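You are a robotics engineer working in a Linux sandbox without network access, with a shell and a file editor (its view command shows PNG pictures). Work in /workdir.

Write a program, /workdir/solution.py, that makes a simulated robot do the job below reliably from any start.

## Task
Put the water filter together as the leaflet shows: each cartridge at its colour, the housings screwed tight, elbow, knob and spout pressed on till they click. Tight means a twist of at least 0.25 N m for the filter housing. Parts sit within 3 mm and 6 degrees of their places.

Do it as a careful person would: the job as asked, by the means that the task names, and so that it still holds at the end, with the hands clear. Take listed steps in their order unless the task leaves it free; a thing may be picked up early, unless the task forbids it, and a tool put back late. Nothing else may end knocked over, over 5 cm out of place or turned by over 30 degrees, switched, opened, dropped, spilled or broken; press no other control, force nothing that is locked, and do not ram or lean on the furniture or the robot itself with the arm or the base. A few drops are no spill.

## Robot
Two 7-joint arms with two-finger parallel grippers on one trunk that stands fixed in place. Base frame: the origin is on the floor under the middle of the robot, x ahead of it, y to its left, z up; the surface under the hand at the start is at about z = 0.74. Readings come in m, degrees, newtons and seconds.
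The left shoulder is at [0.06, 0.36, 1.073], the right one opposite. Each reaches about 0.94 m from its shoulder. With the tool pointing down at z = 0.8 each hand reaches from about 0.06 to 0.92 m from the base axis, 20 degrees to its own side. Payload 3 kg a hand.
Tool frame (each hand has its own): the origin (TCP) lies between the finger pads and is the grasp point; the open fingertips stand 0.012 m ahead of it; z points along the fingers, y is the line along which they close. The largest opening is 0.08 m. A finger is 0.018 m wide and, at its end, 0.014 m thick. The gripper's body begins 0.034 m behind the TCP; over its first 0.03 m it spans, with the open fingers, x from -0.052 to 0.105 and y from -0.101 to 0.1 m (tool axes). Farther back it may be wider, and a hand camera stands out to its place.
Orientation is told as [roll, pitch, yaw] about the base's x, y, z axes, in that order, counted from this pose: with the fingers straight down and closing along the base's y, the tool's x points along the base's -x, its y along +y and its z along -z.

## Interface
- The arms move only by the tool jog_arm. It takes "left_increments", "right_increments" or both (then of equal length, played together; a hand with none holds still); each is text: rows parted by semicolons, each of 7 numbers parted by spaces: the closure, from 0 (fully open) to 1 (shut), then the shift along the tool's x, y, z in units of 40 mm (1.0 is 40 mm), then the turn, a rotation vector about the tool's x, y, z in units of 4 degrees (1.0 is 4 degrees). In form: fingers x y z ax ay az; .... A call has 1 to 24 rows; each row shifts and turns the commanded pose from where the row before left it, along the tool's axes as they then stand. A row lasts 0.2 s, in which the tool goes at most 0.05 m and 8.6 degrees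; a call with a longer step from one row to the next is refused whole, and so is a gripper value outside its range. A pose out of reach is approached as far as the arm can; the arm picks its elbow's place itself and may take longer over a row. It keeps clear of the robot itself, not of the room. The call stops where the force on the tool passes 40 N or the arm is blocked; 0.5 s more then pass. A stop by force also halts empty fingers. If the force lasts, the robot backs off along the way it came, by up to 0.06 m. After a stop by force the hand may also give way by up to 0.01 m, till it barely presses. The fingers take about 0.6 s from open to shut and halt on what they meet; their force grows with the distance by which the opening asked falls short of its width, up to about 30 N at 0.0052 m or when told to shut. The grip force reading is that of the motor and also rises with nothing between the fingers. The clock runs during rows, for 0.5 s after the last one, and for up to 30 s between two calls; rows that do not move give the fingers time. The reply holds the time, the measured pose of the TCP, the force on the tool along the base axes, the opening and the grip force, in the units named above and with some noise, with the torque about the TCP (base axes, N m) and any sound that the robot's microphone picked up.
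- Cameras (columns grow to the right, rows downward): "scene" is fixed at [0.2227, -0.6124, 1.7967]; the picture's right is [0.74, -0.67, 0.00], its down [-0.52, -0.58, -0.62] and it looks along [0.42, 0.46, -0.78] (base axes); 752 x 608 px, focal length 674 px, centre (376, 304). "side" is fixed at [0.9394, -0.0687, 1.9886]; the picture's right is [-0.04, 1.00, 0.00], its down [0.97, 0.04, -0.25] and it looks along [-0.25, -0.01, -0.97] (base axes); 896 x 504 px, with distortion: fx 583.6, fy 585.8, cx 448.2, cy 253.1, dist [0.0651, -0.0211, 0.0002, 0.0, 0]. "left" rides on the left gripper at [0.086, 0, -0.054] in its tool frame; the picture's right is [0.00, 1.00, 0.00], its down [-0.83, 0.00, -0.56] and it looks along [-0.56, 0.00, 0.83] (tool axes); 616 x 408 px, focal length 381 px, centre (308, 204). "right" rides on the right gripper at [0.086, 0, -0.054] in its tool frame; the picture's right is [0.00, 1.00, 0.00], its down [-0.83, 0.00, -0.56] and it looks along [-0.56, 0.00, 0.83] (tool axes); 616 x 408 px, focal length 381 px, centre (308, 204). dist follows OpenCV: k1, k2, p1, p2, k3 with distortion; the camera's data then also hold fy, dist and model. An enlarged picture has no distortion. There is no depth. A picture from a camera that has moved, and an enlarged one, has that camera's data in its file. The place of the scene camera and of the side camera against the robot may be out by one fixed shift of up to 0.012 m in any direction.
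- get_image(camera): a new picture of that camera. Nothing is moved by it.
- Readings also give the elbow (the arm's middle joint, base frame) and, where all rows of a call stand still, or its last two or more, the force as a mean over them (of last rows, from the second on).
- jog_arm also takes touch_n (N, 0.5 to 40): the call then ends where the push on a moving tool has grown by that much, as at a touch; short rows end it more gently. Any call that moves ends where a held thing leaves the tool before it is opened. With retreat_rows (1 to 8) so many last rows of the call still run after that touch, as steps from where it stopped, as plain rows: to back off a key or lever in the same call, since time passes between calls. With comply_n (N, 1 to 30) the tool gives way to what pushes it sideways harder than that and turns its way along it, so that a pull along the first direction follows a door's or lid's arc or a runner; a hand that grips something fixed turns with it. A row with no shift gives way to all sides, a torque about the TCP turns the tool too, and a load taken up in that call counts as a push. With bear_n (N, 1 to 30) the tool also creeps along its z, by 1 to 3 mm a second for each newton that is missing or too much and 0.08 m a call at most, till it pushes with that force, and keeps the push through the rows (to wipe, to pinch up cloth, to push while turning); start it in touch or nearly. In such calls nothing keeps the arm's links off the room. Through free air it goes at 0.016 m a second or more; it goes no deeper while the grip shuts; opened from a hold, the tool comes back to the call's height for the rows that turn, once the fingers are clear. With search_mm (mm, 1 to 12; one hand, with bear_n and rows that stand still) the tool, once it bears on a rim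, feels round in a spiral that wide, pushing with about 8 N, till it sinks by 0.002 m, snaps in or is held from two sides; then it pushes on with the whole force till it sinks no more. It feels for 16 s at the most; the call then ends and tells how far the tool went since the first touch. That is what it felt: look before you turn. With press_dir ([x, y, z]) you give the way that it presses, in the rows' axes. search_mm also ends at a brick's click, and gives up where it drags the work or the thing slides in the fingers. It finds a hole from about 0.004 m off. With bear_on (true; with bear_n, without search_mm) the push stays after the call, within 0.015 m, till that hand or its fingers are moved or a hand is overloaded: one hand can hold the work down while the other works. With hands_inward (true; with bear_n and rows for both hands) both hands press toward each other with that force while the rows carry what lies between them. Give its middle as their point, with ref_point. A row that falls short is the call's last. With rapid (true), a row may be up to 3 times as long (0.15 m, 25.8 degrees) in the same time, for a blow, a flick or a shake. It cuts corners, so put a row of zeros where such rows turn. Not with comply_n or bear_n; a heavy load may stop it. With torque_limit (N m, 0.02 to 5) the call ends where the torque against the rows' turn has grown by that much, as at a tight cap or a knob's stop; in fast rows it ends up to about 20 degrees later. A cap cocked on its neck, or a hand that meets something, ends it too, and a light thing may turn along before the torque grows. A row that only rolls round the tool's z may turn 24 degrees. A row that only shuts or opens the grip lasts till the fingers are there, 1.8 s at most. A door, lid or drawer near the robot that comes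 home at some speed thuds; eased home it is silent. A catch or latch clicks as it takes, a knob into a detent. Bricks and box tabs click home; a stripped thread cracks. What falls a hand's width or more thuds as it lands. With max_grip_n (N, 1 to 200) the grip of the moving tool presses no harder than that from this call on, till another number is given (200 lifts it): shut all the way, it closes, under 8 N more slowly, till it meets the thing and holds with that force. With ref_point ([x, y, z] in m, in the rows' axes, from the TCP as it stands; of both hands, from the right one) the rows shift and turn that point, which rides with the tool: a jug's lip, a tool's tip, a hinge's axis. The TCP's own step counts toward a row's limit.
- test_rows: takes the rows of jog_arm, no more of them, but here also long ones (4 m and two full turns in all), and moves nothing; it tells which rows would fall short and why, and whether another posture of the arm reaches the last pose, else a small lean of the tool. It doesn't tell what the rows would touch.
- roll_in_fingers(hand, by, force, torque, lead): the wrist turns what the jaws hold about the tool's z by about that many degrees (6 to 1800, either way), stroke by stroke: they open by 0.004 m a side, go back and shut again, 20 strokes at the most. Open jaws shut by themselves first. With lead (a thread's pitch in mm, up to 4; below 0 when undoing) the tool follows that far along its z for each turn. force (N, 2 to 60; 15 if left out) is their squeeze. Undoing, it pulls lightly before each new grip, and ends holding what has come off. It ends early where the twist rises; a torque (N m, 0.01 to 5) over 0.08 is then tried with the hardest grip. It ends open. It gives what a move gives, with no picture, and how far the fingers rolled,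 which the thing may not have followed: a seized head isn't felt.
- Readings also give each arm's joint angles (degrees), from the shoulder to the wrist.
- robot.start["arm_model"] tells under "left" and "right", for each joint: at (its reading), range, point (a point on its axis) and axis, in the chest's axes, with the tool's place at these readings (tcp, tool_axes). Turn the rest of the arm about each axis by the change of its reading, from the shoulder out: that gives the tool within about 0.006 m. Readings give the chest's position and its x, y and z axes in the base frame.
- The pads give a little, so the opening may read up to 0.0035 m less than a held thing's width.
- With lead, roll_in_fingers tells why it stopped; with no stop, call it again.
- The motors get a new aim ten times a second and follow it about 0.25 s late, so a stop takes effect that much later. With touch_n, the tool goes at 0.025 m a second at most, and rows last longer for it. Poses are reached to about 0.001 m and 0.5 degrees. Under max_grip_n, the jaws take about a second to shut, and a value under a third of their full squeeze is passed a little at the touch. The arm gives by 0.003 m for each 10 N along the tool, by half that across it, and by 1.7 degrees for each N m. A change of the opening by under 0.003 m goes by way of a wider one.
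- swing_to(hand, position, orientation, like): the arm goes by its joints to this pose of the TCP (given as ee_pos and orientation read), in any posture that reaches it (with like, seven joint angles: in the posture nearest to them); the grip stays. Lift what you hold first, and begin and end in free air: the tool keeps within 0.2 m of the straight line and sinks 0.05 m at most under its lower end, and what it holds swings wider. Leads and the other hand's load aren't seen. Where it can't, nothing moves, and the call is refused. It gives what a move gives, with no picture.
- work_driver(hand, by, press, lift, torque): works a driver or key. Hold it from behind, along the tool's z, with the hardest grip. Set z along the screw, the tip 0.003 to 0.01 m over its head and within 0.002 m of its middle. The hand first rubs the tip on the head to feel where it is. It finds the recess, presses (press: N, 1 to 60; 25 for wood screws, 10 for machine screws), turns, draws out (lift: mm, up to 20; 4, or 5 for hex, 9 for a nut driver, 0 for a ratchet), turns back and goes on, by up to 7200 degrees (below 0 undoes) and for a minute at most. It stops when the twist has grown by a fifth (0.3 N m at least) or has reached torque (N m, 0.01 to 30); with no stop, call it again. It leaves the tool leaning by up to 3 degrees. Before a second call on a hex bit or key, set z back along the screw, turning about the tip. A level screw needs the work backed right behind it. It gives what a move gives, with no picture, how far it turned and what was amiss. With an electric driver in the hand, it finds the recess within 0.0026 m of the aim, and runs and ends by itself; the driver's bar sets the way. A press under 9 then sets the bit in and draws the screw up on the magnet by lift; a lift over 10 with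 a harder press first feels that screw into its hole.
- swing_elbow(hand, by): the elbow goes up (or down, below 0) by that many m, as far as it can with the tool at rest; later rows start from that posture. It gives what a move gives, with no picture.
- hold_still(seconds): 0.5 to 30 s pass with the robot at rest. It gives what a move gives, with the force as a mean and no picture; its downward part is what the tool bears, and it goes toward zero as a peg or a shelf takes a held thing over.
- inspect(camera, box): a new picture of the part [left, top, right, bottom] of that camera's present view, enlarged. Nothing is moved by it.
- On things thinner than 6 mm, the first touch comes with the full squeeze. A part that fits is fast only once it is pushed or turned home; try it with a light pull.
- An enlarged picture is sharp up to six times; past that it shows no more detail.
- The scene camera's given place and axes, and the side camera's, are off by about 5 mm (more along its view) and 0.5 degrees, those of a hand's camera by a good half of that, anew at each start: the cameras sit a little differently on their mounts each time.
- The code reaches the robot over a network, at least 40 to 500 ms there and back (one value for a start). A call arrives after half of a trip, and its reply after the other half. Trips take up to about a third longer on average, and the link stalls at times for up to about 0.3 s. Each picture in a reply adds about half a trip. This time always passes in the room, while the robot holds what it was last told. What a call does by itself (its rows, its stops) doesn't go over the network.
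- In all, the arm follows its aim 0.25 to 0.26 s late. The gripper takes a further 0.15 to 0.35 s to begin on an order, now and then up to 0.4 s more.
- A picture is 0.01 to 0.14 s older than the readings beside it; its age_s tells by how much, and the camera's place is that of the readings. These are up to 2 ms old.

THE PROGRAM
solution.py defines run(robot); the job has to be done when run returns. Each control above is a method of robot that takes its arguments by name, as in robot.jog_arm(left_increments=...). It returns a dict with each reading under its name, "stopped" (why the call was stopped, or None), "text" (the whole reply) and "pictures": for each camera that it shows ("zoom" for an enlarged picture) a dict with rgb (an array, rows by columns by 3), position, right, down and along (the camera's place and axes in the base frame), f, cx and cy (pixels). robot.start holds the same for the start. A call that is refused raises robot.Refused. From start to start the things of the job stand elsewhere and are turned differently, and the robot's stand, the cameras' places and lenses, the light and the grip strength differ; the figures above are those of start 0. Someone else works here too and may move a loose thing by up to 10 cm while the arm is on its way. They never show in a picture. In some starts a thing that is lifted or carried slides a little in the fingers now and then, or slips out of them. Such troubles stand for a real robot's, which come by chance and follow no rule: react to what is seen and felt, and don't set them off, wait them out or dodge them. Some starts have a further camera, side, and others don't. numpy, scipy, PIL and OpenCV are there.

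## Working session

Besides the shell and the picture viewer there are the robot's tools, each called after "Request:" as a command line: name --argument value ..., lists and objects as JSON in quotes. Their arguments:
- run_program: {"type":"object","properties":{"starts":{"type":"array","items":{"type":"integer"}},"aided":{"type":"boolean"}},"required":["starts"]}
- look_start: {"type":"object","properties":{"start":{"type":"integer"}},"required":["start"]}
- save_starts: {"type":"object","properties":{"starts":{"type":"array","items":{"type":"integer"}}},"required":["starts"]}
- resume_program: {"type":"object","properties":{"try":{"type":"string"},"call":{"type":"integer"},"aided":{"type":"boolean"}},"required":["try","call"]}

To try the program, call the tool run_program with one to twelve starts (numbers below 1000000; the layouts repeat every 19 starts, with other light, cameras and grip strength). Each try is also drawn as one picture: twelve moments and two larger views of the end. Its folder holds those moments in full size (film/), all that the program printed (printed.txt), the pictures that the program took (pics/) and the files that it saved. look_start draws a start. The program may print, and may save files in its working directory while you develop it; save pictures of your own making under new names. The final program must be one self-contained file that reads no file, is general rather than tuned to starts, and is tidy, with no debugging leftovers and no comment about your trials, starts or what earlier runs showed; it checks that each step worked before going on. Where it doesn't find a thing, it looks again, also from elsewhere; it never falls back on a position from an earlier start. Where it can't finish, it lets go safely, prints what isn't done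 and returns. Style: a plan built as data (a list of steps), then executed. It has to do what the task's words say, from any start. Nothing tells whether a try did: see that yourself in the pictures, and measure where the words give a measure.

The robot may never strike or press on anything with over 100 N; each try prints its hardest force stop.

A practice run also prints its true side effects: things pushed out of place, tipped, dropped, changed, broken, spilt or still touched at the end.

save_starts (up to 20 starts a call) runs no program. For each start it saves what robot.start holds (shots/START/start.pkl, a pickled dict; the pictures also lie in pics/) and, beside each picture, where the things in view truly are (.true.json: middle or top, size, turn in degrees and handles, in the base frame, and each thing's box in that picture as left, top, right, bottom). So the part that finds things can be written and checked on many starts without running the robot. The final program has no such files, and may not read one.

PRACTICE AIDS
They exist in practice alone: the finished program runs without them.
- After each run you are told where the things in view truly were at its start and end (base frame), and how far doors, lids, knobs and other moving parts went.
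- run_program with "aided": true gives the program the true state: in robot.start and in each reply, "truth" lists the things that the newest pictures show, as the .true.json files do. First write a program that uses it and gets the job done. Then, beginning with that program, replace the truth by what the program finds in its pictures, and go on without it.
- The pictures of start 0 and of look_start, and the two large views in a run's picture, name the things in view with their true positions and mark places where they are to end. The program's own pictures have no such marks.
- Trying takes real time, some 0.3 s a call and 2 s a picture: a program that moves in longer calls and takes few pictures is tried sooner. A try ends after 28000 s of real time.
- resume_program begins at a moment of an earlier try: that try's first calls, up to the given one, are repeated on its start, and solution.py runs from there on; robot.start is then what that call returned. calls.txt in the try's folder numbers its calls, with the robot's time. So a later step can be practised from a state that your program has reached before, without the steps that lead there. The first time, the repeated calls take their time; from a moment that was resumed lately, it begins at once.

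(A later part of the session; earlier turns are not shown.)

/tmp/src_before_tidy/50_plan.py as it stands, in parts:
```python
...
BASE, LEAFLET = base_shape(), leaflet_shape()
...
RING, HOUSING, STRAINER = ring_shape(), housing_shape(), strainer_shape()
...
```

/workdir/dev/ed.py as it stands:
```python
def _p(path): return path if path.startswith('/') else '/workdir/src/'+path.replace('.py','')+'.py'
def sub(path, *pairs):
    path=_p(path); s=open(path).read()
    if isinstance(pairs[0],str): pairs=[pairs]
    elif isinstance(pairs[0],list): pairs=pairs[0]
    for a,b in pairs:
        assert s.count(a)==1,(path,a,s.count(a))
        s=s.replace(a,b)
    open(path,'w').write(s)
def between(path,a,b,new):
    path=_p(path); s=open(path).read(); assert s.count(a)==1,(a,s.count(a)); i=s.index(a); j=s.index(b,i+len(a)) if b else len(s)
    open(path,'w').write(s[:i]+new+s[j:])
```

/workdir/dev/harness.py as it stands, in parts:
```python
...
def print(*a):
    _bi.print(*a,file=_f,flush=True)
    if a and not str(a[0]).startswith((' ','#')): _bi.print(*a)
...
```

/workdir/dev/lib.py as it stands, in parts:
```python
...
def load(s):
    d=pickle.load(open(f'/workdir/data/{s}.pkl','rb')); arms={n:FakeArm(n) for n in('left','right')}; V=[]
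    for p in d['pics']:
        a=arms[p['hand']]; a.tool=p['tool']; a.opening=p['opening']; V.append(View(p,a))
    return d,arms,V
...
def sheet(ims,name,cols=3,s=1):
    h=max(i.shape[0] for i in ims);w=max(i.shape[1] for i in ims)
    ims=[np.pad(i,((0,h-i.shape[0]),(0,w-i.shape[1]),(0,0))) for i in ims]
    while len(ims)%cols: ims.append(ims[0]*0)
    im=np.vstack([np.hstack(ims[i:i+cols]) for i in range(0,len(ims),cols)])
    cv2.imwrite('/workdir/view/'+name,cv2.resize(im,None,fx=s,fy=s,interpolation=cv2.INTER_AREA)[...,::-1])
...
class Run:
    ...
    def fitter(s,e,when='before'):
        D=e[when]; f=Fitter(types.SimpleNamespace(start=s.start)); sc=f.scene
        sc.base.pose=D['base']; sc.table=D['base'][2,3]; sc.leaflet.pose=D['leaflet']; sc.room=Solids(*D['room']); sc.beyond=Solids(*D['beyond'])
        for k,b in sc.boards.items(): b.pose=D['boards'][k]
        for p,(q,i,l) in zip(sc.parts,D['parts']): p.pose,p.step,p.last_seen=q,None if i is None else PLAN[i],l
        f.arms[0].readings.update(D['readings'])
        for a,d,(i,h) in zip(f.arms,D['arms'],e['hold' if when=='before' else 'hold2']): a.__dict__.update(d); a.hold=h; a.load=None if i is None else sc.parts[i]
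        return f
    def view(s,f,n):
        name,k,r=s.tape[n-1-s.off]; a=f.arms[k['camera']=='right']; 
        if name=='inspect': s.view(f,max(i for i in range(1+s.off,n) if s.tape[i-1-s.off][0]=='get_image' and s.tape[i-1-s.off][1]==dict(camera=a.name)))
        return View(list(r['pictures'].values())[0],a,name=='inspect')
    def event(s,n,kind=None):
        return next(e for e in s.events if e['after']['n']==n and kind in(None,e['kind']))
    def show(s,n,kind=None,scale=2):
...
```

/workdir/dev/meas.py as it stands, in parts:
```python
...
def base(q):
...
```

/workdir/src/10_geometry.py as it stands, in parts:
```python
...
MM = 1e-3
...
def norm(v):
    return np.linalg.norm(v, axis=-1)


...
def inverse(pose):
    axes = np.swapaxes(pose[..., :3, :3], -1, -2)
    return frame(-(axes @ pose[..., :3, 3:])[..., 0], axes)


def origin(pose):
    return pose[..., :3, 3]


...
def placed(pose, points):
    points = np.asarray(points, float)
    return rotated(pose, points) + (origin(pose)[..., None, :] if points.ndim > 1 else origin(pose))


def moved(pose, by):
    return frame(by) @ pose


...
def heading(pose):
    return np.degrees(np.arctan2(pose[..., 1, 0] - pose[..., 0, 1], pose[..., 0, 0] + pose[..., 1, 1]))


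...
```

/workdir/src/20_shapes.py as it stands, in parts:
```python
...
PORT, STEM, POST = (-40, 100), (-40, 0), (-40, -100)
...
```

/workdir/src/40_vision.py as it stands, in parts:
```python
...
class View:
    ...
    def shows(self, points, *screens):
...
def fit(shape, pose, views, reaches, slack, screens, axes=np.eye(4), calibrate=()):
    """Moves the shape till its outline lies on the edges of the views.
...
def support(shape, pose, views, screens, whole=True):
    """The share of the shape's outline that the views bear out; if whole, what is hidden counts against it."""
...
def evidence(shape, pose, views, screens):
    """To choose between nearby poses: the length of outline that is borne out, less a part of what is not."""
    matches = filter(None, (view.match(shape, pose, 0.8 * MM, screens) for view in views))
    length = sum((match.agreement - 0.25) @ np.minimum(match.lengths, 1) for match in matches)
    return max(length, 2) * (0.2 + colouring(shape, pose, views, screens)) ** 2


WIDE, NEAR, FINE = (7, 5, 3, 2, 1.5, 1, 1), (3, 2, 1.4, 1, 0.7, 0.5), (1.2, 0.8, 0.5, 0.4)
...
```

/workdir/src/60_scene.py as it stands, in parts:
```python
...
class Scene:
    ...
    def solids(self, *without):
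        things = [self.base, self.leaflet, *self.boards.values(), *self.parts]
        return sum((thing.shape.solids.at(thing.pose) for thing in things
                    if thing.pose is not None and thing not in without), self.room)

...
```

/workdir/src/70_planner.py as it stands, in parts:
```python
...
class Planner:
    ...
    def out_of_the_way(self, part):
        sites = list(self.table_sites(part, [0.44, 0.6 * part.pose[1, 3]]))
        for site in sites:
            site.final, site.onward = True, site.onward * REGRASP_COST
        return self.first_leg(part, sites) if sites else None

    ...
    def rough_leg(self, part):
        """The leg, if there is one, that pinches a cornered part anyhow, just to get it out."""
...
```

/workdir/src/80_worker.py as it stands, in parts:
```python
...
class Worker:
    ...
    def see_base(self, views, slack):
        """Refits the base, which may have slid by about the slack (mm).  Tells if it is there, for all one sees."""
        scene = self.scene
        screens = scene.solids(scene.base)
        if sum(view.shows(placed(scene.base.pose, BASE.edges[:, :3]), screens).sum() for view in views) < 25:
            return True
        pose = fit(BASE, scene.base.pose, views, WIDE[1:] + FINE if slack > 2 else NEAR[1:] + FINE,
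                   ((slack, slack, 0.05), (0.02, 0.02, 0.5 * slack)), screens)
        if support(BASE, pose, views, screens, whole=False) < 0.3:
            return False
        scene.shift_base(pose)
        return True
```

```bash
cd /workdir/dev; ./ln 027_start75 1133 1182 200; grep "# lens" ../runs/027_start75/log.txt
```

```text
 1133 t1832 r (6,1.00) [538.7 -38.5 950.1] [-0.3,-18.9,-45.7] F [-0.6,0.0,-1.5] M [-0.03,-0.01,-0.04] w 0.025 
 1134 t1835 swing r [668.9 -20. 949.6] [-0.2,74.8,-93.5] F [0.2,0.2,-1.0] M [-0.03,-0.04,0.0] w 0.0251 
# load spout dtool [0.3 -1.3 0.1] [0.1 -0.1 0.5] sup 0.69 err [-1.9 1.2 -2.6] tilt 0.5/1 hd 177/177.0
# base True [-0.1 -0.2 0. ] -4.55 sup 0.53 err [-1.3 4.1 16.1] tilt 0.0/0 hd -5/-91.0
 1136 t1837 swing r [668. -19.3 935.4] [1.1,75.1,-93.5] F [1.0,1.2,-1.3] M [0.04,0.01,0.01] w 0.025 
 1137 t1840 r (11,1.00) [668. -20.4 839.2] [2.8,74.7,-91.8] F [0.11,0.0,-0.93] M [-0.04,0.0,0.03] w 0.0251 
# load spout dtool [0.3 -0.1 -0.1] [0. 0. 0.] sup 0.77 err [-1.5 1.3 -2.1] tilt 0.2/0 hd 175/176.0
# base True [0. 0. 0.] -4.55 sup 0.00 err [-1.3 4.1 16.1] tilt 0.0/0 hd -5/-91.0
 1139 t1841 r (1,1.00) {touch_n: 4} [668.2 -20.3 834.2] [2.8,74.7,-91.8] F [-0.3,-0.4,-0.9] M [0.01,0.03,-0.01] w 0.0251 
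 1140 t1842 r (1,1.00) {touch_n: 4} [668.4 -20.4 828.4] [2.0,74.5,-92.5] F [-0.9,-0.3,-0.9] M [0.01,0.0,0.0] w 0.0251 
 1141 t1843 r (1,1.00) {touch_n: 4} [667.5 -19.7 822.2] [1.6,74.4,-93.0] F [-0.2,-1.0,-1.4] M [-0.02,-0.01,0.0] w 0.0251 
 1142 t1844 r (1,1.00) {touch_n: 4} [667.9 -20.2 817.5] [1.4,75.1,-93.2] F [0.3,0.2,-0.9] M [0.02,0.01,0.02] w 0.0251 
 1143 t1845 r (2,1.00) {touch_n: 3} [667.9 -19.9 816.4] [1.4,75.1,-93.2] F [0.5,0.1,-0.9] M [-0.02,-0.03,0.01] w 0.0251 ["r2 TOUCH
 1144 t1846 r (2,1.00) {touch_n: 7} [669.1 -19.9 818.9] [2.7,74.7,-91.9] F [-0.6,0.6,-0.1] M [0.02,0.0,0.0] w 0.0251 
 1145 t1848 r (2,1.00) {touch_n: 3} [669.3 -19.6 816.5] [2.8,74.7,-91.8] F [-0.7,-0.1,-0.6] M [-0.03,-0.03,0.0] w 0.0251 ["r2 TOUCH
 1146 t1849 r (2,1.00) {touch_n: 7} [668.6 -18.8 818.4] [2.6,74.7,-91.9] F [0.1,-0.2,-0.3] M [0.0,-0.02,-0.02] w 0.0251 
 1147 t1850 r (2,1.00) {touch_n: 3} [668.8 -18.7 816.3] [2.8,74.7,-91.8] F [-0.5,-0.8,-1.3] M [0.0,-0.01,-0.01] w 0.0251 ["r2 TOUCH
 1148 t1851 r (2,1.00) {touch_n: 7} [667.3 -18.9 819.2] [2.6,74.7,-92.0] F [0.4,0.5,-0.9] M [-0.01,0.0,0.02] w 0.0251 
 1149 t1852 r (2,1.00) {touch_n: 3} [667.5 -18.4 816.2] [2.8,74.7,-91.8] F [0.0,0.2,-0.6] M [0.01,-0.01,0.0] w 0.0251 ["r2 TOUCH
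 1150 t1853 r (2,1.00) {touch_n: 7} [666.6 -19.4 818.3] [2.7,74.7,-91.9] F [-0.3,-0.1,-0.1] M [0.04,-0.01,-0.01] w 0.0251 
 1151 t1854 r (2,1.00) {touch_n: 3} [666.5 -19.5 816.4] [2.8,74.7,-91.8] F [0.7,0.4,-0.5] M [-0.01,-0.04,-0.01] w 0.0251 ["r2 TOUCH
 1152 t1856 r (2,1.00) {touch_n: 7} [667.1 -20.4 818.8] [2.6,74.7,-91.9] F [-0.7,-0.4,-1.2] M [-0.05,-0.01,-0.02] w 0.0251 
 1153 t1857 r (2,1.00) {touch_n: 3} [667.5 -20.3 816.5] [2.8,74.7,-91.8] F [0.1,-0.2,-0.6] M [-0.01,-0.04,0.0] w 0.0251 ["r2 TOUCH
 1154 t1858 r (2,1.00) {touch_n: 7} [668.8 -20.3 819.2] [2.6,74.7,-92.0] F [0.8,0.3,-1.2] M [-0.01,-0.01,0.0] w 0.0251 
 1155 t1859 r (2,1.00) {touch_n: 3} [668.7 -20.5 816.4] [2.8,74.7,-91.8] F [-0.2,0.1,-0.5] M [-0.01,-0.03,-0.02] w 0.0251 ["r2 TOUCH
 1156 t1860 r (2,1.00) {touch_n: 7} [669.9 -20. 818.3] [2.7,74.7,-91.9] F [-0.7,0.1,-0.7] M [0.01,-0.04,-0.03] w 0.0251 
 1157 t1862 r (2,1.00) {touch_n: 3} [670.1 -19.7 816.1] [2.8,74.7,-91.8] F [0.4,0.4,-1.0] M [-0.05,-0.03,-0.02] w 0.0251 ["r2 TOUCH
 1158 t1863 r (2,1.00) {touch_n: 7} [669.9 -18.2 818.2] [2.7,74.7,-91.9] F [-0.2,0.0,-0.9] M [-0.03,-0.03,-0.01] w 0.0251 
 1159 t1864 r (2,1.00) {touch_n: 3} [670.3 -17.9 816.1] [2.8,74.7,-91.8] F [-0.3,0.0,-0.3] M [0.01,-0.02,-0.02] w 0.0251 ["r2 TOUCH
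 1160 t1865 r (2,1.00) {touch_n: 7} [667.7 -18.1 818.1] [2.7,74.7,-91.9] F [0.6,0.0,-1.2] M [0.02,0.0,0.01] w 0.0251 
 1161 t1866 r (2,1.00) {touch_n: 3} [667.9 -18. 816.3] [2.8,74.7,-91.8] F [1.0,-0.4,-0.5] M [-0.02,0.02,0.02] w 0.0251 ["r2 TOUCH
 1162 t1867 r (2,1.00) {touch_n: 7} [667. -18.2 818.5] [2.7,74.7,-91.9] F [0.0,0.5,-0.7] M [-0.02,0.04,0.0] w 0.0251 
 1163 t1868 r (2,1.00) {touch_n: 3} [667.1 -17.8 816.1] [2.8,74.7,-91.8] F [0.6,-0.6,-0.7] M [-0.01,0.01,0.03] w 0.0251 ["r2 TOUCH
 1164 t1870 r (2,1.00) {touch_n: 7} [665.5 -19.5 819. ] [2.7,74.7,-91.9] F [1.1,0.1,-1.2] M [0.02,-0.01,0.05] w 0.0251 
 1165 t1871 r (2,1.00) {touch_n: 3} [665.8 -19.1 816. ] [2.8,74.7,-91.8] F [-0.8,-0.2,0.1] M [-0.02,-0.01,-0.02] w 0.0251 ["r2 TOUCH
 1166 t1872 r (2,1.00) {touch_n: 7} [666. -20.4 818.1] [2.7,74.7,-91.9] F [-1.3,0.2,-0.8] M [0.03,0.01,-0.02] w 0.0251 
 1167 t1873 r (2,1.00) {touch_n: 3} [666. -20.4 816.3] [2.8,74.7,-91.8] F [0.7,0.1,-0.5] M [0.0,-0.01,-0.01] w 0.0251 ["r2 TOUCH
 1168 t1874 r (2,1.00) {touch_n: 7} [667.4 -21.5 818.4] [2.7,74.7,-91.9] F [0.6,-0.3,-0.6] M [-0.02,0.0,0.02] w 0.0251 
 1169 t1875 r (2,1.00) {touch_n: 3} [667.6 -21.6 816.2] [2.8,74.7,-91.8] F [0.5,-0.7,-0.3] M [-0.04,0.04,-0.02] w 0.0251 ["r2 TOUCH
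 1170 t1876 r (2,1.00) {touch_n: 7} [668.4 -22.1 818.3] [2.7,74.7,-91.9] F [-0.3,-0.2,-1.2] M [-0.03,-0.02,0.04] w 0.0251 
 1171 t1878 r (2,1.00) {touch_n: 3} [668.7 -22.1 816.1] [2.8,74.7,-91.8] F [0.6,-0.5,0.1] M [0.0,0.0,0.04] w 0.0251 ["r2 TOUCH
 1172 t1879 r (2,1.00) {touch_n: 7} [669.2 -21.4 818.1] [2.7,74.7,-91.9] F [0.5,0.3,-1.6] M [0.0,-0.03,-0.02] w 0.0251 
 1173 t1880 r (2,1.00) {touch_n: 3} [669.5 -20.9 816.5] [2.8,74.7,-91.8] F [0.0,-0.5,0.9] M [-0.02,-0.01,0.0] w 0.0251 ["r2 TOUCH
 1174 t1882 r (3,1.00) {touch_n: 10} [669.3 -21.2 840. ] [2.7,74.7,-91.9] F [0.7,0.1,-0.5] M [0.0,0.0,0.0] w 0.0251 
 1175 t1883 r (4,1.00) [669.7 -20.7 934.5] [2.5,74.7,-92.0] F [1.1,0.3,-1.9] M [0.02,-0.01,-0.03] w 0.0251 
 1176 t1884 swing r [668.3 -19.6 935.5] [2.6,74.7,-92.0] F [0.0,-0.1,-0.6] M [0.03,0.02,0.01] w 0.0251 
# load spout dtool [0.4 -0.1 0.1] [0. 0.1 0. ] sup 0.62 err [-1.2 0.2 -1.4] tilt 0.1/2 hd 175/176.0
# base True [0.3 0.2 0. ] -4.42 sup 0.61 err [-1. 4.3 16.1] tilt 0.0/0 hd -4/-91.0
 1178 t1886 swing r [669.1 -19.9 935.6] [2.7,74.7,-91.9] F [-0.3,-0.5,-1.2] M [0.01,-0.02,0.02] w 0.0251 
 1179 t1889 r (11,1.00) [668. -20.6 838.8] [2.7,74.7,-91.9] F [-0.38,-0.19,-0.95] M [-0.01,0.0,-0.02] w 0.0251 
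# load spout dtool [0.1 0.1 -0.1] [0. -0.2 -0.2] sup 0.78 err [-1.6 0.3 -2.1] tilt 0.3/2 hd 176/176.0
# base True [0. 0. 0.] -4.42 sup 0.00 err [-1. 4.3 16.1] tilt 0.0/0 hd -4/-91.0
 1181 t1890 r (1,1.00) {touch_n: 4} [668. -20. 833.1] [1.4,75.0,-92.7] F [-0.6,-0.2,-1.3] M [0.01,0.01,-0.01] w 0.0251 
 1182 t1891 r (1,1.00) {touch_n: 4} [667.9 -19.9 828.2] [0.1,74.7,-94.4] F [-0.2,-0.1,-0.1] M [-0.04,-0.01,0.01] w 0.0251 
# lens [-0.1 -1.4 -2.4] [-0.2  0.  -0. ] [ 86.3  -0.6 -53.6]
# lens [-0.2 -1.8 -0.7] [-0.5 -0.1  0. ] [ 86.6  -0.5 -55.3]
```

```bash
cd /workdir/dev; ./ln 027_start75 1274 1293 200; for d in ../runs/02[4-7]*; do n=$(grep -c "does not go onto" $d/log.txt); m=$(awk '/# STEP 12/{p=1} p&&/touch_n.: 7/{c++} END{print c+0}' $d/log.txt); echo -n "$(basename $d):$n/$m "; done
```

```text
 1274 t2071 l (6,1.00) [538.9 -35.3 950.8] [0.3,-18.7,-45.7] F [0.6,0.6,-1.1] M [-0.04,-0.02,-0.02] w 0.0255 
 1275 t2075 swing l [664.6 -17. 949.8] [0.1,75.5,-164.2] F [-0.6,-0.7,-0.4] M [0.03,-0.03,-0.01] w 0.0255 
# load spout dtool [-0.1 -1.4 0.6] [0.1 -0.3 0.5] sup 0.74 err [1.3 2.3 -2.5] tilt 0.5/0 hd 106/107.0
# base True [1.2 -0.9 0. ] -0.85 sup 0.82 err [0.1 3.4 16.1] tilt 0.0/0 hd -1/-91.0
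 1277 t2076 swing l [671.9 -21.8 936.8] [2.5,75.6,-158.7] F [0.4,-0.1,-1.2] M [-0.03,0.02,0.01] w 0.0255 
 1278 t2079 l (11,1.00) [672.2 -21.1 838.7] [2.5,75.7,-158.0] F [0.14,-0.14,-0.8] M [-0.01,0.04,-0.01] w 0.0255 
# load spout dtool [0.1 -0. -0.4] [-0. -0.2 -0.1] sup 0.83 err [0.7 2.4 -1.7] tilt 0.2/0 hd 110/111.0
# base True [0. 0. 0.] -0.85 sup 0.00 err [0.1 3.4 16.1] tilt 0.0/0 hd -1/-91.0
 1280 t2081 l (1,1.00) {touch_n: 4} [671.6 -22.2 833. ] [1.8,76.0,-159.1] F [-0.2,0.9,-0.6] M [0.01,-0.01,0.0] w 0.0255 
 1281 t2082 l (1,1.00) {touch_n: 4} [671.9 -22.4 828.5] [1.9,75.9,-158.9] F [1.3,0.2,-0.4] M [-0.03,0.0,0.02] w 0.0255 
 1282 t2083 l (1,1.00) {touch_n: 4} [672. -22.4 822.5] [1.9,75.9,-159.0] F [0.4,-0.8,-1.4] M [-0.01,0.0,0.02] w 0.0255 
 1283 t2084 l (1,1.00) {touch_n: 4} [672.2 -22.2 816.7] [2.0,75.9,-158.9] F [-0.7,-0.3,0.2] M [0.0,0.0,-0.01] w 0.0255 
 1284 t2085 l (2,1.00) {touch_n: 3} [672.3 -22. 810.5] [1.9,75.9,-159.0] F [-1.1,-0.8,-0.6] M [0.01,0.03,-0.02] w 0.0255 
 1285 t2086 l (1,1.00) {touch_n: 4} [672.6 -22.2 798.6] [1.8,76.0,-159.0] F [-0.6,1.0,-0.1] M [-0.02,0.04,0.02] w 0.0254 
 1286 t2087 l (1,0.53) [672.7 -22.1 798.3] [1.9,75.9,-159.0] F [0.25,0.32,-0.34] M [0.02,0.01,0.04] w 0.0371 
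 1287 t2089 l (4,0.53) [631.8 -36.5 810. ] [2.0,75.9,-158.9] F [0.5,0.2,0.2] M [0.02,-0.01,0.03] w 0.0371 
 1288 t2091 l (3,0.00) [631.8 -36.4 810. ] [1.9,75.9,-158.9] F [-0.04,-0.06,0.14] M [0.0,-0.01,0.01] w 0.0799 
 1290 t2093 l (5,0.00) [632.1 -36.5 935.5] [1.4,75.8,-159.6] F [0.2,-0.5,-0.2] M [0.02,0.02,0.0] w 0.0799 
 1291 t2095 swing l [611.7 19.9 936.4] [1.6,75.9,-159.4] F [0.3,0.1,0.2] M [0.02,0.01,0.01] w 0.0799 
# base True [0.8 -0.5 0. ] -1.04 sup 0.81 err [0.8 2.9 16.1] tilt 0.0/0 hd -1/-91.0
# watch spout [675.5 -20.6 773.4] err [0.8 1.3 -5.2] tilt 0.0/0 hd 111/113.0
# carried spout (array([0.5,0. ,34. ]),np.False_)
# LEG spout [666.8 2.3 843.8] tilt 0 -> home right p5 a-10 t10 r-69/89 c1.0 f270 sw158.20934489591184
024_start21:0/0 024_start23:0/1 024_start25:1/1 024_start29:2/2 024_start30:0/0 024_start31:0/0 025_start35:0/5 025_start36:0/0 025_start37:0/14 025_start45:0/0 025_start49:0/5 025_start50:0/0 026_start51:0/4 026_start52:0/0 026_start53:0/0 026_start57:0/1 026_start58:0/0 026_start59:0/17 026_start60:0/4 026_start61:0/0 026_start62:0/0 026_start63:0/6 026_start65:0/0 026_start67:0/0 027_start70:0/10 027_start71:0/0 027_start72:0/6 027_start73:0/1 027_start74:0/3 027_start75:4/120 027_start76:0/5 027_start77:0/0 027_start78:0/0 027_start79:0/0 027_start80:0/3 027_start81:0/0 
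```

```bash
cd /workdir/dev; awk '/^ +[0-9]+ /{n=$1} /^# base|^# STEP|: the /{print n,$0}' ../runs/027_start75/log.txt | sed -E 's/ +/ /g; s/tilt [^ ]* //' | cut -c1-110 | awk '$1>380 && $1<860' | grep -v "sup 0.00"; echo; for d in ../runs/02[5-7]*; do awk -v d=$(basename $d) '/^ +[0-9]+ /{n=$1} /^# base/{match($0,/sup [0-9.]+/); s=substr($0,RSTART+4,4)+0; if(s>0.01){c++; if(s<0.62){low=low" "n":"s}}} END{print d,c,low}' $d/log.txt | cut -c1-200; done
```

```text
389 # base True [0.2 0. 0. ] 0.08 sup 0.65 err [-0.2 2.9 16.1] hd 0/-90.0
393 # base True [ 0.4 -1.7 0. ] 0.19 sup 0.77 err [ 0.2 1.2 16.1] hd 0/-90.0
415 415 t640 jog_a l (15, '1.00') {'rapid': True, 'torque_limit': 0.12} [746.3 77.6 880. ] [-0.1, 0.3, -80.7] 
433 # base True [-1.2 1. 0. ] -0.18 sup 0.75 err [-1. 2.2 16.1] hd -0/-90.0
434 # STEP 8 housing screwed tight over the blue cartridge at call 434 real 1283s cpu 114s
502 # base True [-0.2 0.3 0. ] 0.47 sup 0.65 err [-1.3 2.5 16.1] hd 0/-90.0
505 # base True [ 0.3 -0.1 0. ] 0.02 sup 0.69 err [-0.9 2.5 16.1] hd 0/-90.0
517 # base True [-0.2 -0.3 0. ] -0.12 sup 0.73 err [-1.1 2.2 16.1] hd -0/-90.0
521 # base True [0. 0.4 0. ] -0.38 sup 0.48 err [-1.1 2.6 16.1] hd -0/-90.0
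543 543 t857 jog_a r (15, '1.00') {'rapid': True, 'torque_limit': 0.12} [744.9 -5.1 876.5] [0.0, -0.2, 48.9] F
553 553 t870 jog_a r (15, '1.00') {'rapid': True, 'torque_limit': 0.12} [744.2 -5.4 878.5] [0.1, -0.1, -122.4]
563 # base True [-1.7 -0.8 0. ] -0.85 sup 0.69 err [-0.8 2.8 16.1] hd -1/-91.0
564 # STEP 9 strainer in the inlet at call 564 real 1590s cpu 133s
579 # base True [-0.1 -2. 0. ] -0.87 sup 0.90 err [-0.8 0.8 16.1] hd -1/-91.0
582 # base True [0.1 0.1 0. ] -0.68 sup 0.82 err [-0.7 0.9 16.1] hd -1/-91.0
597 # base True [-0. -0.1 0. ] -0.98 sup 0.80 err [-0.7 0.8 16.1] hd -1/-91.0
598 # STEP 10 elbow clicked onto the inlet at call 598 real 1650s cpu 136s
655 # base True [2.7 1.5 0. ] -0.86 sup 0.69 err [ 2. 2.4 16.1] hd -1/-91.0
656 # STEP 11 knob clicked onto its stem at call 656 real 1810s cpu 157s
672 # base True [-2.5 -1.4 0. ] -0.97 sup 0.90 err [-0.5 1. 16.1] hd -1/-91.0
675 # base True [ 0.2 -0.4 0. ] -1.09 sup 0.77 err [-0.4 0.6 16.1] hd -1/-91.0
690 # base True [-0.2 0.5 0. ] -1.03 sup 0.78 err [-0.6 1. 16.1] hd -1/-91.0
691 # STEP 12 spout clicked onto its post at call 691 real 1882s cpu 159s
707 # base True [-0.9 3.3 0. ] -3.94 sup 0.62 err [-1.4 4.3 16.1] hd -4/-91.0
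749 # base True [ 0.2 -0.1 0. ] -3.48 sup 0.61 err [-1.2 4.3 16.1] hd -3/-91.0
789 spout clicke..nto its post: the spout does not go onto its seat
850 # base True [0. 0. 0.] -3.48 sup 0.48 err [-1.2 4.3 16.1] hd -3/-91.0

025_start35 49  148:0.61 312:0.53 389:0.55 521:0.61 533:0.61 537:0.48 825:0.57
025_start36 47  315:0.2 624:0.37 705:0.24
025_start37 44  333:0.56 348:0.58 435:0.54 447:0.53 451:0.51 628:0.4
025_start45 46  286:0.61 556:0.54 568:0.6 572:0.6 814:0.48
025_start49 47  379:0.57
025_start50 46  262:0.61 548:0.44
026_start51 48  286:0.51
026_start52 49  387:0.61 491:0.61 613:0.58
026_start53 37 
026_start57 44  495:0.61 510:0.41 630:0.61 735:0.4
026_start58 48  402:0.55 495:0.59 700:0.21
026_start59 48 
026_start60 48  342:0.57
026_start61 16 
026_start62 19 
026_start63 49  470:0.59 515:0.53 617:0.34
026_start65 50  306:0.43 434:0.58 717:0.52 720:0.46
026_start67 50  542:0.49 556:0.52
027_start70 47  265:0.45 460:0.51 463:0.6 475:0.57 760:0.25
027_start71 49  485:0.4 504:0.53 625:0.45 681:0.4 715:0.61
027_start72 46  552:0.58 846:0.45
027_start73 48  246:0.55 462:0.58 598:0.43
027_start74 49  78:0.61 603:0.6 686:0.47
027_start75 53  291:0.57 307:0.53 521:0.48 749:0.61 850:0.48 893:0.57 993:0.2 1035:0.6 1135:0.53 1177:0.61
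027_start76 46  274:0.13 488:0.41
027_start77 48  423:0.59 519:0.59 694:0.45
027_start78 47  433:0.48
027_start79 48  293:0.58 481:0.59 645:0.17
027_start80 48  245:0.61 456:0.57
027_start81 13 
```

```bash
cd /workdir/dev; export OMP_NUM_THREADS=1; python - <<'EOF'
from lib import *
R=Run('027_start75')
ims=[R.show(707,'see_base',1.5),R.show(1135,'see_base',1.5)]
for n in 707,749,1135:
    e=R.event(n,'see_base'); f=R.fitter(e); v=R.view(f,n); sc=f.scene; scr=sc.solids(sc.base)
    good=R.fitter(R.event(690,'see_base'),'after').scene.base.pose
    for nm,p in ('before',sc.base.pose),('good',good),('after',R.fitter(e,'after').scene.base.pose):
        out=[]
        for reaches,s in ((NEAR[1:]+FINE,1.5),(WIDE[1:]+FINE,5)):
            q=fit(BASE,p,[v],reaches,((s,s,.05),(.02,.02,.5*s)),scr)
            out.append(f"h{heading(q):.1f} {(origin(q)-origin(good))[:2]*1e3} sup{support(BASE,q,[v],scr,whole=False):.2f} ev{evidence(BASE,q,[v],scr):.1f}")
        print(n,nm,f"{heading(p):.1f} sup{support(BASE,p,[v],scr,whole=False):.2f}",out,v.shows(placed(p,BASE.edges[:,:3]),scr).sum())
sheet(ims,'b.png',2)
EOF
```

```text
707 before -1.0 sup0.26 ['h-0.7 [-0.8 -0.5] sup0.43 ev0.6', 'h-3.9 [-0.9  3.3] sup0.62 ev2.9'] 25
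707 good -1.0 sup0.26 ['h-0.7 [-0.8 -0.5] sup0.43 ev0.6', 'h-3.9 [-0.9  3.3] sup0.62 ev2.9'] 25
707 after -3.9 sup0.62 ['h-4.0 [-0.9  3.2] sup0.61 ev2.9', 'h-4.0 [-0.9  3.1] sup0.62 ev3.0'] 33
749 before -3.9 sup0.55 ['h-3.7 [-0.8  3.2] sup0.59 ev1.2', 'h-3.5 [-0.7  3.2] sup0.61 ev1.2'] 30
749 good -1.0 sup0.42 ['h-0.9 [-0.5 -0.7] sup0.52 ev0.7', 'h-0.8 [-0.5  3.6] sup0.66 ev1.2'] 24
749 after -3.5 sup0.61 ['h-3.5 [-0.7  3.2] sup0.61 ev1.2', 'h-3.5 [-0.6  3.2] sup0.61 ev1.2'] 29
1135 before -3.5 sup0.46 ['h-3.7 [-0.6  3.2] sup0.48 ev2.5', 'h-4.6 [-0.8  3. ] sup0.53 ev3.1'] 33
1135 good -1.0 sup0.45 ['h-1.0 [-0.4  0. ] sup0.52 ev1.2', 'h-1.0 [-0.4  3.6] sup0.70 ev1.8'] 27
1135 after -4.6 sup0.53 ['h-4.6 [-0.8  3. ] sup0.52 ev2.9', 'h-4.6 [-0.8  3. ] sup0.51 ev2.8'] 36
```

View /workdir/view/b.png

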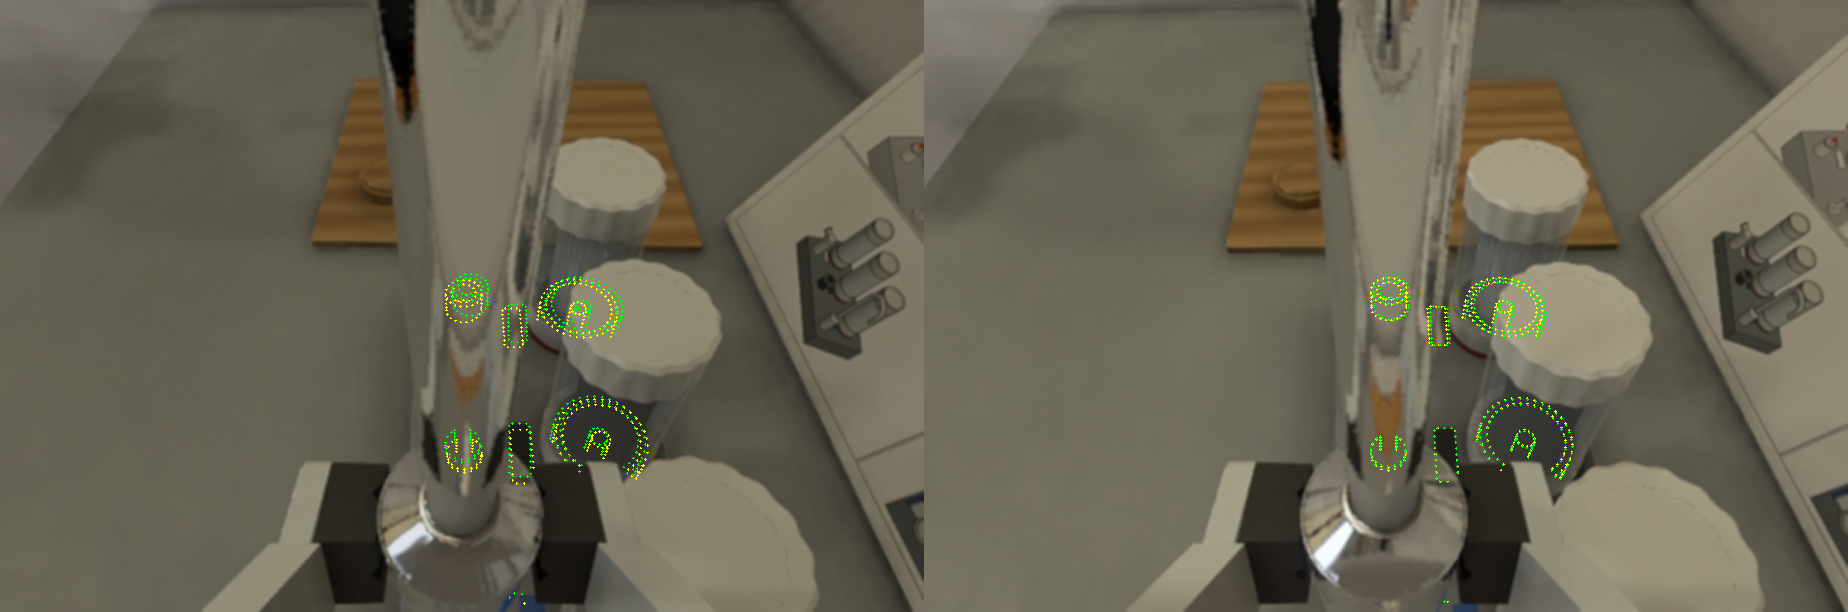

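```bash
cd /workdir/dev; export OMP_NUM_THREADS=1; cat > t_base.py <<'EOF'
from lib import *
rows=[]
for name in sys.argv[1:]:
    R=Run(name); E=[e for e in R.events if e['kind']=='see_base']; rec=[]
    for e in E:
        n=e['after']['n']; nm,k,r=R.tape[n-1]
        if nm not in('get_image','inspect'): continue
        f=R.fitter(e); sc=f.scene
        try: v=R.view(f,n)
        except Exception: continue
        cnt=int(v.shows(placed(sc.base.pose,BASE.edges[:,:3]),sc.solids(sc.base)).sum())
        P=np.array([[*POST,50],[*PORT,50]])*MM
        d=norm(placed(e['after']['base'],P)-placed(e['before']['base'],P)).max()*1e3
        T=[t for t in e['truth'] if 'base' in t['name']]
        rec.append((name,n,nm,cnt,d,any(i is not None for i,h in e['hold']),placed(e['after']['base'],P),placed(e['before']['base'],P)))
    rows+=rec
pickle.dump(rows,open(f'/tmp/base_{sys.argv[1]}.pkl','wb'))
EOF
(python t_base.py $(cd ../runs; ls -d 026*) & python t_base.py $(cd ../runs; ls -d 027*); wait); python - <<'EOF'
import pickle,glob,numpy as np
rows=sum([pickle.load(open(f,'rb')) for f in glob.glob('/tmp/base_*.pkl')],[])
for lo,hi in (0,25),(25,40),(40,60),(60,90),(90,130),(130,200),(200,2000):
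  for held,nm in (True,'get_image'),(True,'inspect'),(False,'get_image'):
    d=np.array([r[4] for r in rows if lo<=r[3]<hi and r[5]==held and r[2]==nm])
    if len(d): print(lo,hi,held,nm,len(d),np.round(np.percentile(d,[50,90,100]),1))
print([(r[0][-2:],r[1],r[3],round(r[4],1),r[5]) for r in rows if r[4]>3.5])
EOF
```

```text
0 25 True get_image 40 [0. 0. 0.]
0 25 True inspect 35 [0. 0. 0.]
0 25 False get_image 14 [0.3 1.2 1.4]
25 40 True get_image 19 [1.6 4.5 8.2]
25 40 True inspect 10 [0.9 1.5 2. ]
25 40 False get_image 13 [0.5 3.3 3.8]
40 60 True get_image 18 [1.  2.1 3. ]
40 60 True inspect 22 [0.5 1.2 1.3]
40 60 False get_image 34 [0.9 1.8 2.8]
60 90 True get_image 7 [0.6 1.5 1.7]
60 90 True inspect 32 [0.7 1.5 2.3]
60 90 False get_image 62 [0.8 2.1 4. ]
90 130 True get_image 17 [2.  3.1 3.4]
90 130 True inspect 176 [0.4 0.9 1.9]
90 130 False get_image 53 [0.7 1.6 3.5]
130 200 True get_image 46 [0.6 1.4 2.4]
130 200 True inspect 66 [0.3 0.7 1.2]
130 200 False get_image 99 [0.6 1.4 2.7]
200 2000 True get_image 146 [0.7 1.1 1.9]
200 2000 True inspect 23 [0.4 1.1 1.5]
200 2000 False get_image 163 [0.4 1.5 4.1]
[('63', 515, 34, np.float64(3.8), False), ('72', 846, 29, np.float64(3.6), True), ('73', 513, 74, np.float64(4.0), False), ('75', 707, 25, np.float64(8.1), True), ('75', 1276, 36, np.float64(8.2), True), ('77', 519, 36, np.float64(3.8), False), ('77', 551, 222, np.float64(4.1), False)]
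```

```bash
cd /workdir/dev; python - <<'EOF'
from ed import *
sub('80_worker',[('''        """Refits the base, which may have slid by about the slack (mm).  Tells if it is there, for all one sees."""
        scene = self.scene
        screens = scene.solids(scene.base)
        if sum(view.shows(placed(scene.base.pose, BASE.edges[:, :3]), screens).sum() for view in views) < 25:
            return True
''','''        """Refits the base, which may have slid by about the slack (mm).  Tells if it is there, for all one sees.

        Views that show little of it may only shift it a little.
        """
        scene = self.scene
        screens = scene.solids(scene.base)
        shown = sum(view.shows(placed(scene.base.pose, BASE.edges[:, :3]), screens).sum() for view in views)
        if shown < 25:
            return True
        slack = slack if shown > 60 else 1
''')])
EOF
grep -n "limit\|40 N\|passed\|force on the tool" ../runs/027_start72/log.txt | grep -v "TOUCH\|torque_limit" | cut -c1-260; ./sm 027_start72 12 | head -60
```

```text
995:   824 t1402 jog_a r (4, '1.00') {'touch_n': 3} [455.9  10.2 754.8] [-0.8, -19.2, 0.3] F [-0.3, 0.9, -0.6] M [-0.01, 0.01, 0.01] w 0.0092 ['stopped in row 4 (right hand): the force on the tool passed its limit at 40 N (the readings are from after the']
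726 STEP 12 spout clicked onto its post at call 726 real 2259s cpu 450s
764 LEG spout [876.7 -215.7 745.3] tilt 81 -> home right p3 a37 t44 r-149/160 c13.8 f240 swNone
770 watch spout [910.6 -147.3 755.8] err [2.9 -0.5 -0.4] tilt 94.2/89
770 spout clicke..nto its post: the spout lies otherwise than planned
770 LEG spout [872.9 -211.5 750.6] tilt 94 -> [529.4 -45.2 755.8] right p23 a0 t4 r-170/105 c18.2 f0 swNone
777 watch spout [911. -147.9 761.6] err [2.4 -0.4 4. ] tilt 94.8/89
785 w 0.0002 [heard: thud,r7 the held thing left the tool; the
785 spout clicke..nto its post: the spout slipped out
805 watch spout [908. -175. 755.7] err [3.8 1.9 0.5] tilt 94.2/94
805 LEG spout [877.8 -243.1 750.5] tilt 94 -> [532.7 11.7 755.8] right p2 a-75 t19 r47/0 c16.2 f0 swNone
811 watch spout [907.5 -175.9 756. ] err [3.2 1.1 0.9] tilt 94.2/94
821 load spout dtool [-0.2 -0.4 0.2] [-0.4 0. 0.2] sup 0.56 err [2.9 -1. 1. ] tilt 94.1/94
824 w 0.0092 [r4 the force on the tool passed its limit at 40 N (
831 watch spout [532. 8.6 755.4] err [3.4 -1. 0.2] tilt 94.3/94
831 carried spout None
831 LEG spout [461.4 -15. 750.2] tilt 94 -> home right p0 a-75 t19 r-1/-90 c8.6 f180 swNone
837 watch spout [531.8 8.7 755.6] err [3.2 -1. 0.5] tilt 94.1/94
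846 load spout dtool [0.1 -0.9 -0. ] [0. -0. 0.2] sup 0.74 err [-1. -0.4 -3. ] tilt 0.2/0
849 load spout dtool [0.2 0.1 -0.3] [-0. -0. -0.3] sup 0.77 err [-1.4 -0.5 -2.6] tilt 0.2/0
875 watch spout [628. -72.2 774.7] err [0.6 1.1 -3.9] tilt 0.1/0
875 carried spout (array([1.3,0.1,34. ]),np.False_)
875 LEG spout [603.6 -69.9 845.1] tilt 0 -> home right p5 a0 t0 r-5/90 c0.8 f270 sw94.92553513046215
881 watch spout [628.1 -72.5 774.7] err [0.6 -0.6 -3.8] tilt 0.1/0
889 w 0.0097 [heard: snap,"r2 TOUCH
897 watch spout [627.6 -72.9 774.7] err [0.4 -1.4 -1.9] tilt 0.1/0
897 carried spout (array([0.7,0.1,34. ]),np.True_)
899 The water filter is put together.
899 END real 2669s cpu 548s pics 226
```

```bash
cd /workdir/dev; ./sm 027_start70 9 10; for r in 73 75 77; do echo == $r; ./sm 027_start$r 6 9 | grep -B4 -A3 "not where"; done; echo == 80; ./sm 027_start80 12 | head -12
```

```text
530 STEP 9 strainer in the inlet at call 530 real 1540s cpu 121s
540 watch strainer [760.5 170.4 740. ] err [-1.5 -0.6 -0. ] tilt 0.0/0
540 PUSH strainer [760.5 170.4 754. ] tilt 0
540 strainer in ..in the inlet: no hand gets at the strainer
594 watch strainer [760.3 170.2 740. ] err [-1.7 -0.8 -0. ] tilt 0.0/0
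594 ROUGH strainer [760.3 170.2 754. ] tilt 0 left t10 c2.8 w0.010000000000000002
600 watch strainer [761.5 172. 739.9] err [-0.5 1. -0.1] tilt 0.0/0
610 load strainer dtool [-4.3 -0.9 3.4] [0.3 2.3 -0.3] sup 0.72 err [-5.3 -1.7 -3.2] tilt 2.3/1
623 LEG strainer [461.1 65.9 754. ] tilt 0 -> home left p0 a30 t30 r140/-70 c0.6 f150 swNone
629 watch strainer [462.7 66.9 739.9] err [0.7 -1.1 -0.1] tilt 0.0/0
638 load strainer dtool [0.3 -0.3 -0. ] [0.1 1.4 -0.3] sup 0.42 err [-0.2 0.8 -0.1] tilt 1.3/1
641 load strainer dtool [0.1 -0.1 0. ] [-0.1 1.4 0.3] sup 0.51 err [-0.5 0.3 -0.2] tilt 1.1/2
673 watch strainer [622.8 227.4 774. ] err [-2.2 0.4 -0. ] tilt 0.0/0
673 carried strainer (array([1.2,0. ,34. ]),True)
== 73
404 load housing dtool [-0. 0. 0.7] [-0. 0.1 -0. ] sup 0.73 err [0.3 0.7 0.1] tilt 0.2/0
414 watch housing [439.8 -132. 740.8] err [-0.2 -1. 0.6] tilt 0.0/0
414 carried housing None
414 LEG housing [439.8 -132. 794.6] tilt 0 -> home right p0 a-10 t10 r30/20 c0.0 f250 swNone
420 housing scre..ue c: the housing is not where it was
427 LEG housing [428. -58.3 794.6] tilt 0 -> home right p0 a0 t0 r180/-70 c0.0 f110 swNone
433 watch housing [427.9 -57.7 740.8] err [-1. 0.2 0.6] tilt 0.1/0
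443 load housing dtool [1.8 0.1 -0.1] [-0.3 1. 0. ] sup 0.58 err [-0.1 -0.2 1. ] tilt 1.0/0
== 75
308 carried housing (array([0.4,0.2,47.3]),True)
344 watch housing [744.7 164.5 778.6] err [-1.5 0.8 -0.6] tilt 0.4/0
344 STEP 7 housing screwed tight over the black c at call 344 real 1097s cpu 103s
344 LEG housing [618. -359.9 801.1] tilt 0 -> home right p0 a-10 t10 r-0/-150 c0.1 f210 swNone
351 housing scre..ck c: the housing is not where it was
358 LEG housing [676.4 -343.4 801.1] tilt 0 -> home right p0 a-10 t10 r-0/-150 c0.1 f210 swNone
364 watch housing [674.4 -343.5 747.3] err [-1.7 -1.5 -0.9] tilt 0.1/0
374 load housing dtool [0.1 0.2 -0.8] [-0.5 -0.2 -0.6] sup 0.53 err [1.1 2. -0.1] tilt 0.7/1
== 77
270 STEP 6 housing screwed tight over the white c at call 270 real 916s cpu 94s
270 LEG housing [646.3 -500.2 794.3] tilt 0 -> home right p0 a0 t0 r150/-50 c0.0 f160 swNone
277 housing scre..te c: the housing is not where it was
284 LEG housing [578.9 -534.7 794.3] tilt 0 -> home right p0 a0 t0 r150/-50 c0.0 f160 swNone
290 watch housing [579.2 -533.5 740.5] err [-0.8 0.5 0.3] tilt 0.1/0
299 load housing dtool [1.3 -0.1 -0.5] [-0.2 0.2 -0. ] sup 0.58 err [-0.4 0.3 0.5] tilt 0.2/0
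== 80
622 STEP 12 spout clicked onto its post at call 622 real 1586s cpu 135s
622 LEG spout [844.8 -428.2 757.7] tilt 95 -> home right p1 a-75 t20 r-76/-91 c15.2 f200 swNone
629 watch spout [883.5 -491.3 756.4] err [-1.8 -3.5 -4.8] tilt 94.2/95
629 spout clicke..nto its post: the spout lies otherwise than planned
629 LEG spout [842.2 -429.5 751.2] tilt 94 -> home right p1 a60 t34 r105/89 c15.4 f180 swNone
636 watch spout [884.6 -490.9 756.2] err [-0.7 -3. -5. ] tilt 94.2/95
646 load spout dtool [-0.2 -0.4 0.7] [-0. -0.1 -0.2] sup 0.64 err [-1.1 5.3 -2.5] tilt 0.3/1
649 load spout dtool [-1.5 1.2 0.8] [-0.2 -0.3 1. ] sup 0.43 err [-1.1 6.7 -1.9] tilt 1.1/1
670 watch spout [625.6 -167.9 775.1] err [-0.8 10.6 -3.4] tilt 0.0/0
670 carried spout (array([1.7,0. ,34.1]),np.False_)
670 LEG spout [601.2 -167.4 845.6] tilt 0 -> home right p5 a0 t0 r-1/89 c0.8 f270 sw90.45789236554356
675 watch spout [625. -171. 775.1] err [-0.4 0. -3.4] tilt 0.0/0
```

```bash
cd /workdir/dev; export OMP_NUM_THREADS=1; grep -h "strainer" ../runs/026_start51/log.txt | grep -v "^ " | cut -c1-130 | head; grep -h "strainer" ../runs/027_start70/log.txt | grep -v "^ " | cut -c1-130 | head -4; python - <<'EOF'
from lib import *
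R=Run('027_start70')
for n in (100,200,540,594):
    e=[e for e in R.events if e['after']['n']<=n][-1]; f=R.fitter(e,'after'); sc=f.scene
    for a in f.arms: a.load=None
    p=next(p for p in sc.parts if p.shape is STRAINER); p0=p.pose; out=[]
    if p0 is None: continue
    for d in ([0,0,0],[1,0,0],[-1,0,0],[0,1,0],[0,-1,0]):
        p.pose=moved(p0,np.array(d)*MM); l=f.planner.rough_leg(p); o=f.planner.out_of_the_way(p)
        out.append((l and round(float(l.cost),1), o and round(float(o.cost),1)))
    print(n,(inverse(sc.base.pose)@p0)[:3,3]*1e3,sum(bool(q.step) for q in sc.parts),out,flush=True)
sheet([R.show(540,'watch',1),R.show(600,'watch',1)],'b.png',2)
EOF
```

```text
# found strainer [761.  171.4 753.8]
# LEG strainer [761.  171.4 753.8] tilt 0 -> [439.6 109.  739.8] left p0 a10 t10 r150/150 c2.5 f0 swNone
# watch strainer [762.1 171.2 739.8] err [ 0.1  0.2 -0.2] tilt 0.0/0 hd 0/94.0
# load strainer dtool [-0.8 -0.4 -0.6] [ 0.1 -1.3 -0.1] sup 0.67 err [ 0.1 -0.   0.4] tilt 1.1/0 hd 0/94.0
# watch strainer [439.1 109.4 739.8] err [ 1.1  0.4 -0.2] tilt 0.0/0 hd 0/93.0
# carried strainer None
# STEP 9 strainer in the inlet at call 630 real 1923s cpu 164s
# LEG strainer [439.1 109.4 753.8] tilt 0 -> home left p0 a30 t30 r150/-70 c0.6 f140 swNone
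# watch strainer [439.7 109.  739.8] err [ 1.7 -0.  -0.2] tilt 0.0/0 hd 0/93.0
# load strainer dtool [ 0.5 -0.5  1.7] [ 0.1  1.3 -0.2] sup 0.73 err [-0.4  0.7  0. ] tilt 1.5/0 hd 140/-127.0
# found strainer [760.5 170.4 754. ]
# STEP 9 strainer in the inlet at call 530 real 1540s cpu 121s
# watch strainer [760.5 170.4 740. ] err [-1.5 -0.6 -0. ] tilt 0.0/0 hd 0/94.0
# PUSH strainer [760.5 170.4 754. ] tilt 0
100 [93.3 43.4  0. ] 1 [(0.3, 0.0), (0.3, 0.0), (0.4, 0.1), (0.3, 0.0), (0.3, 0.0)]
200 [94.9 42.3  0. ] 4 [(2.5, 2.1), (2.4, 2.0), (2.6, 2.3), (2.4, 2.0), (2.5, 2.3)]
540 [95.8 43.4 -0. ] 9 [(None, None), (None, None), (None, None), (2.9, None), (None, None)]
594 [96.4 44.4 -0. ] 9 [(2.8, None), (None, None), (2.9, None), (2.8, None), (2.8, None)]
```

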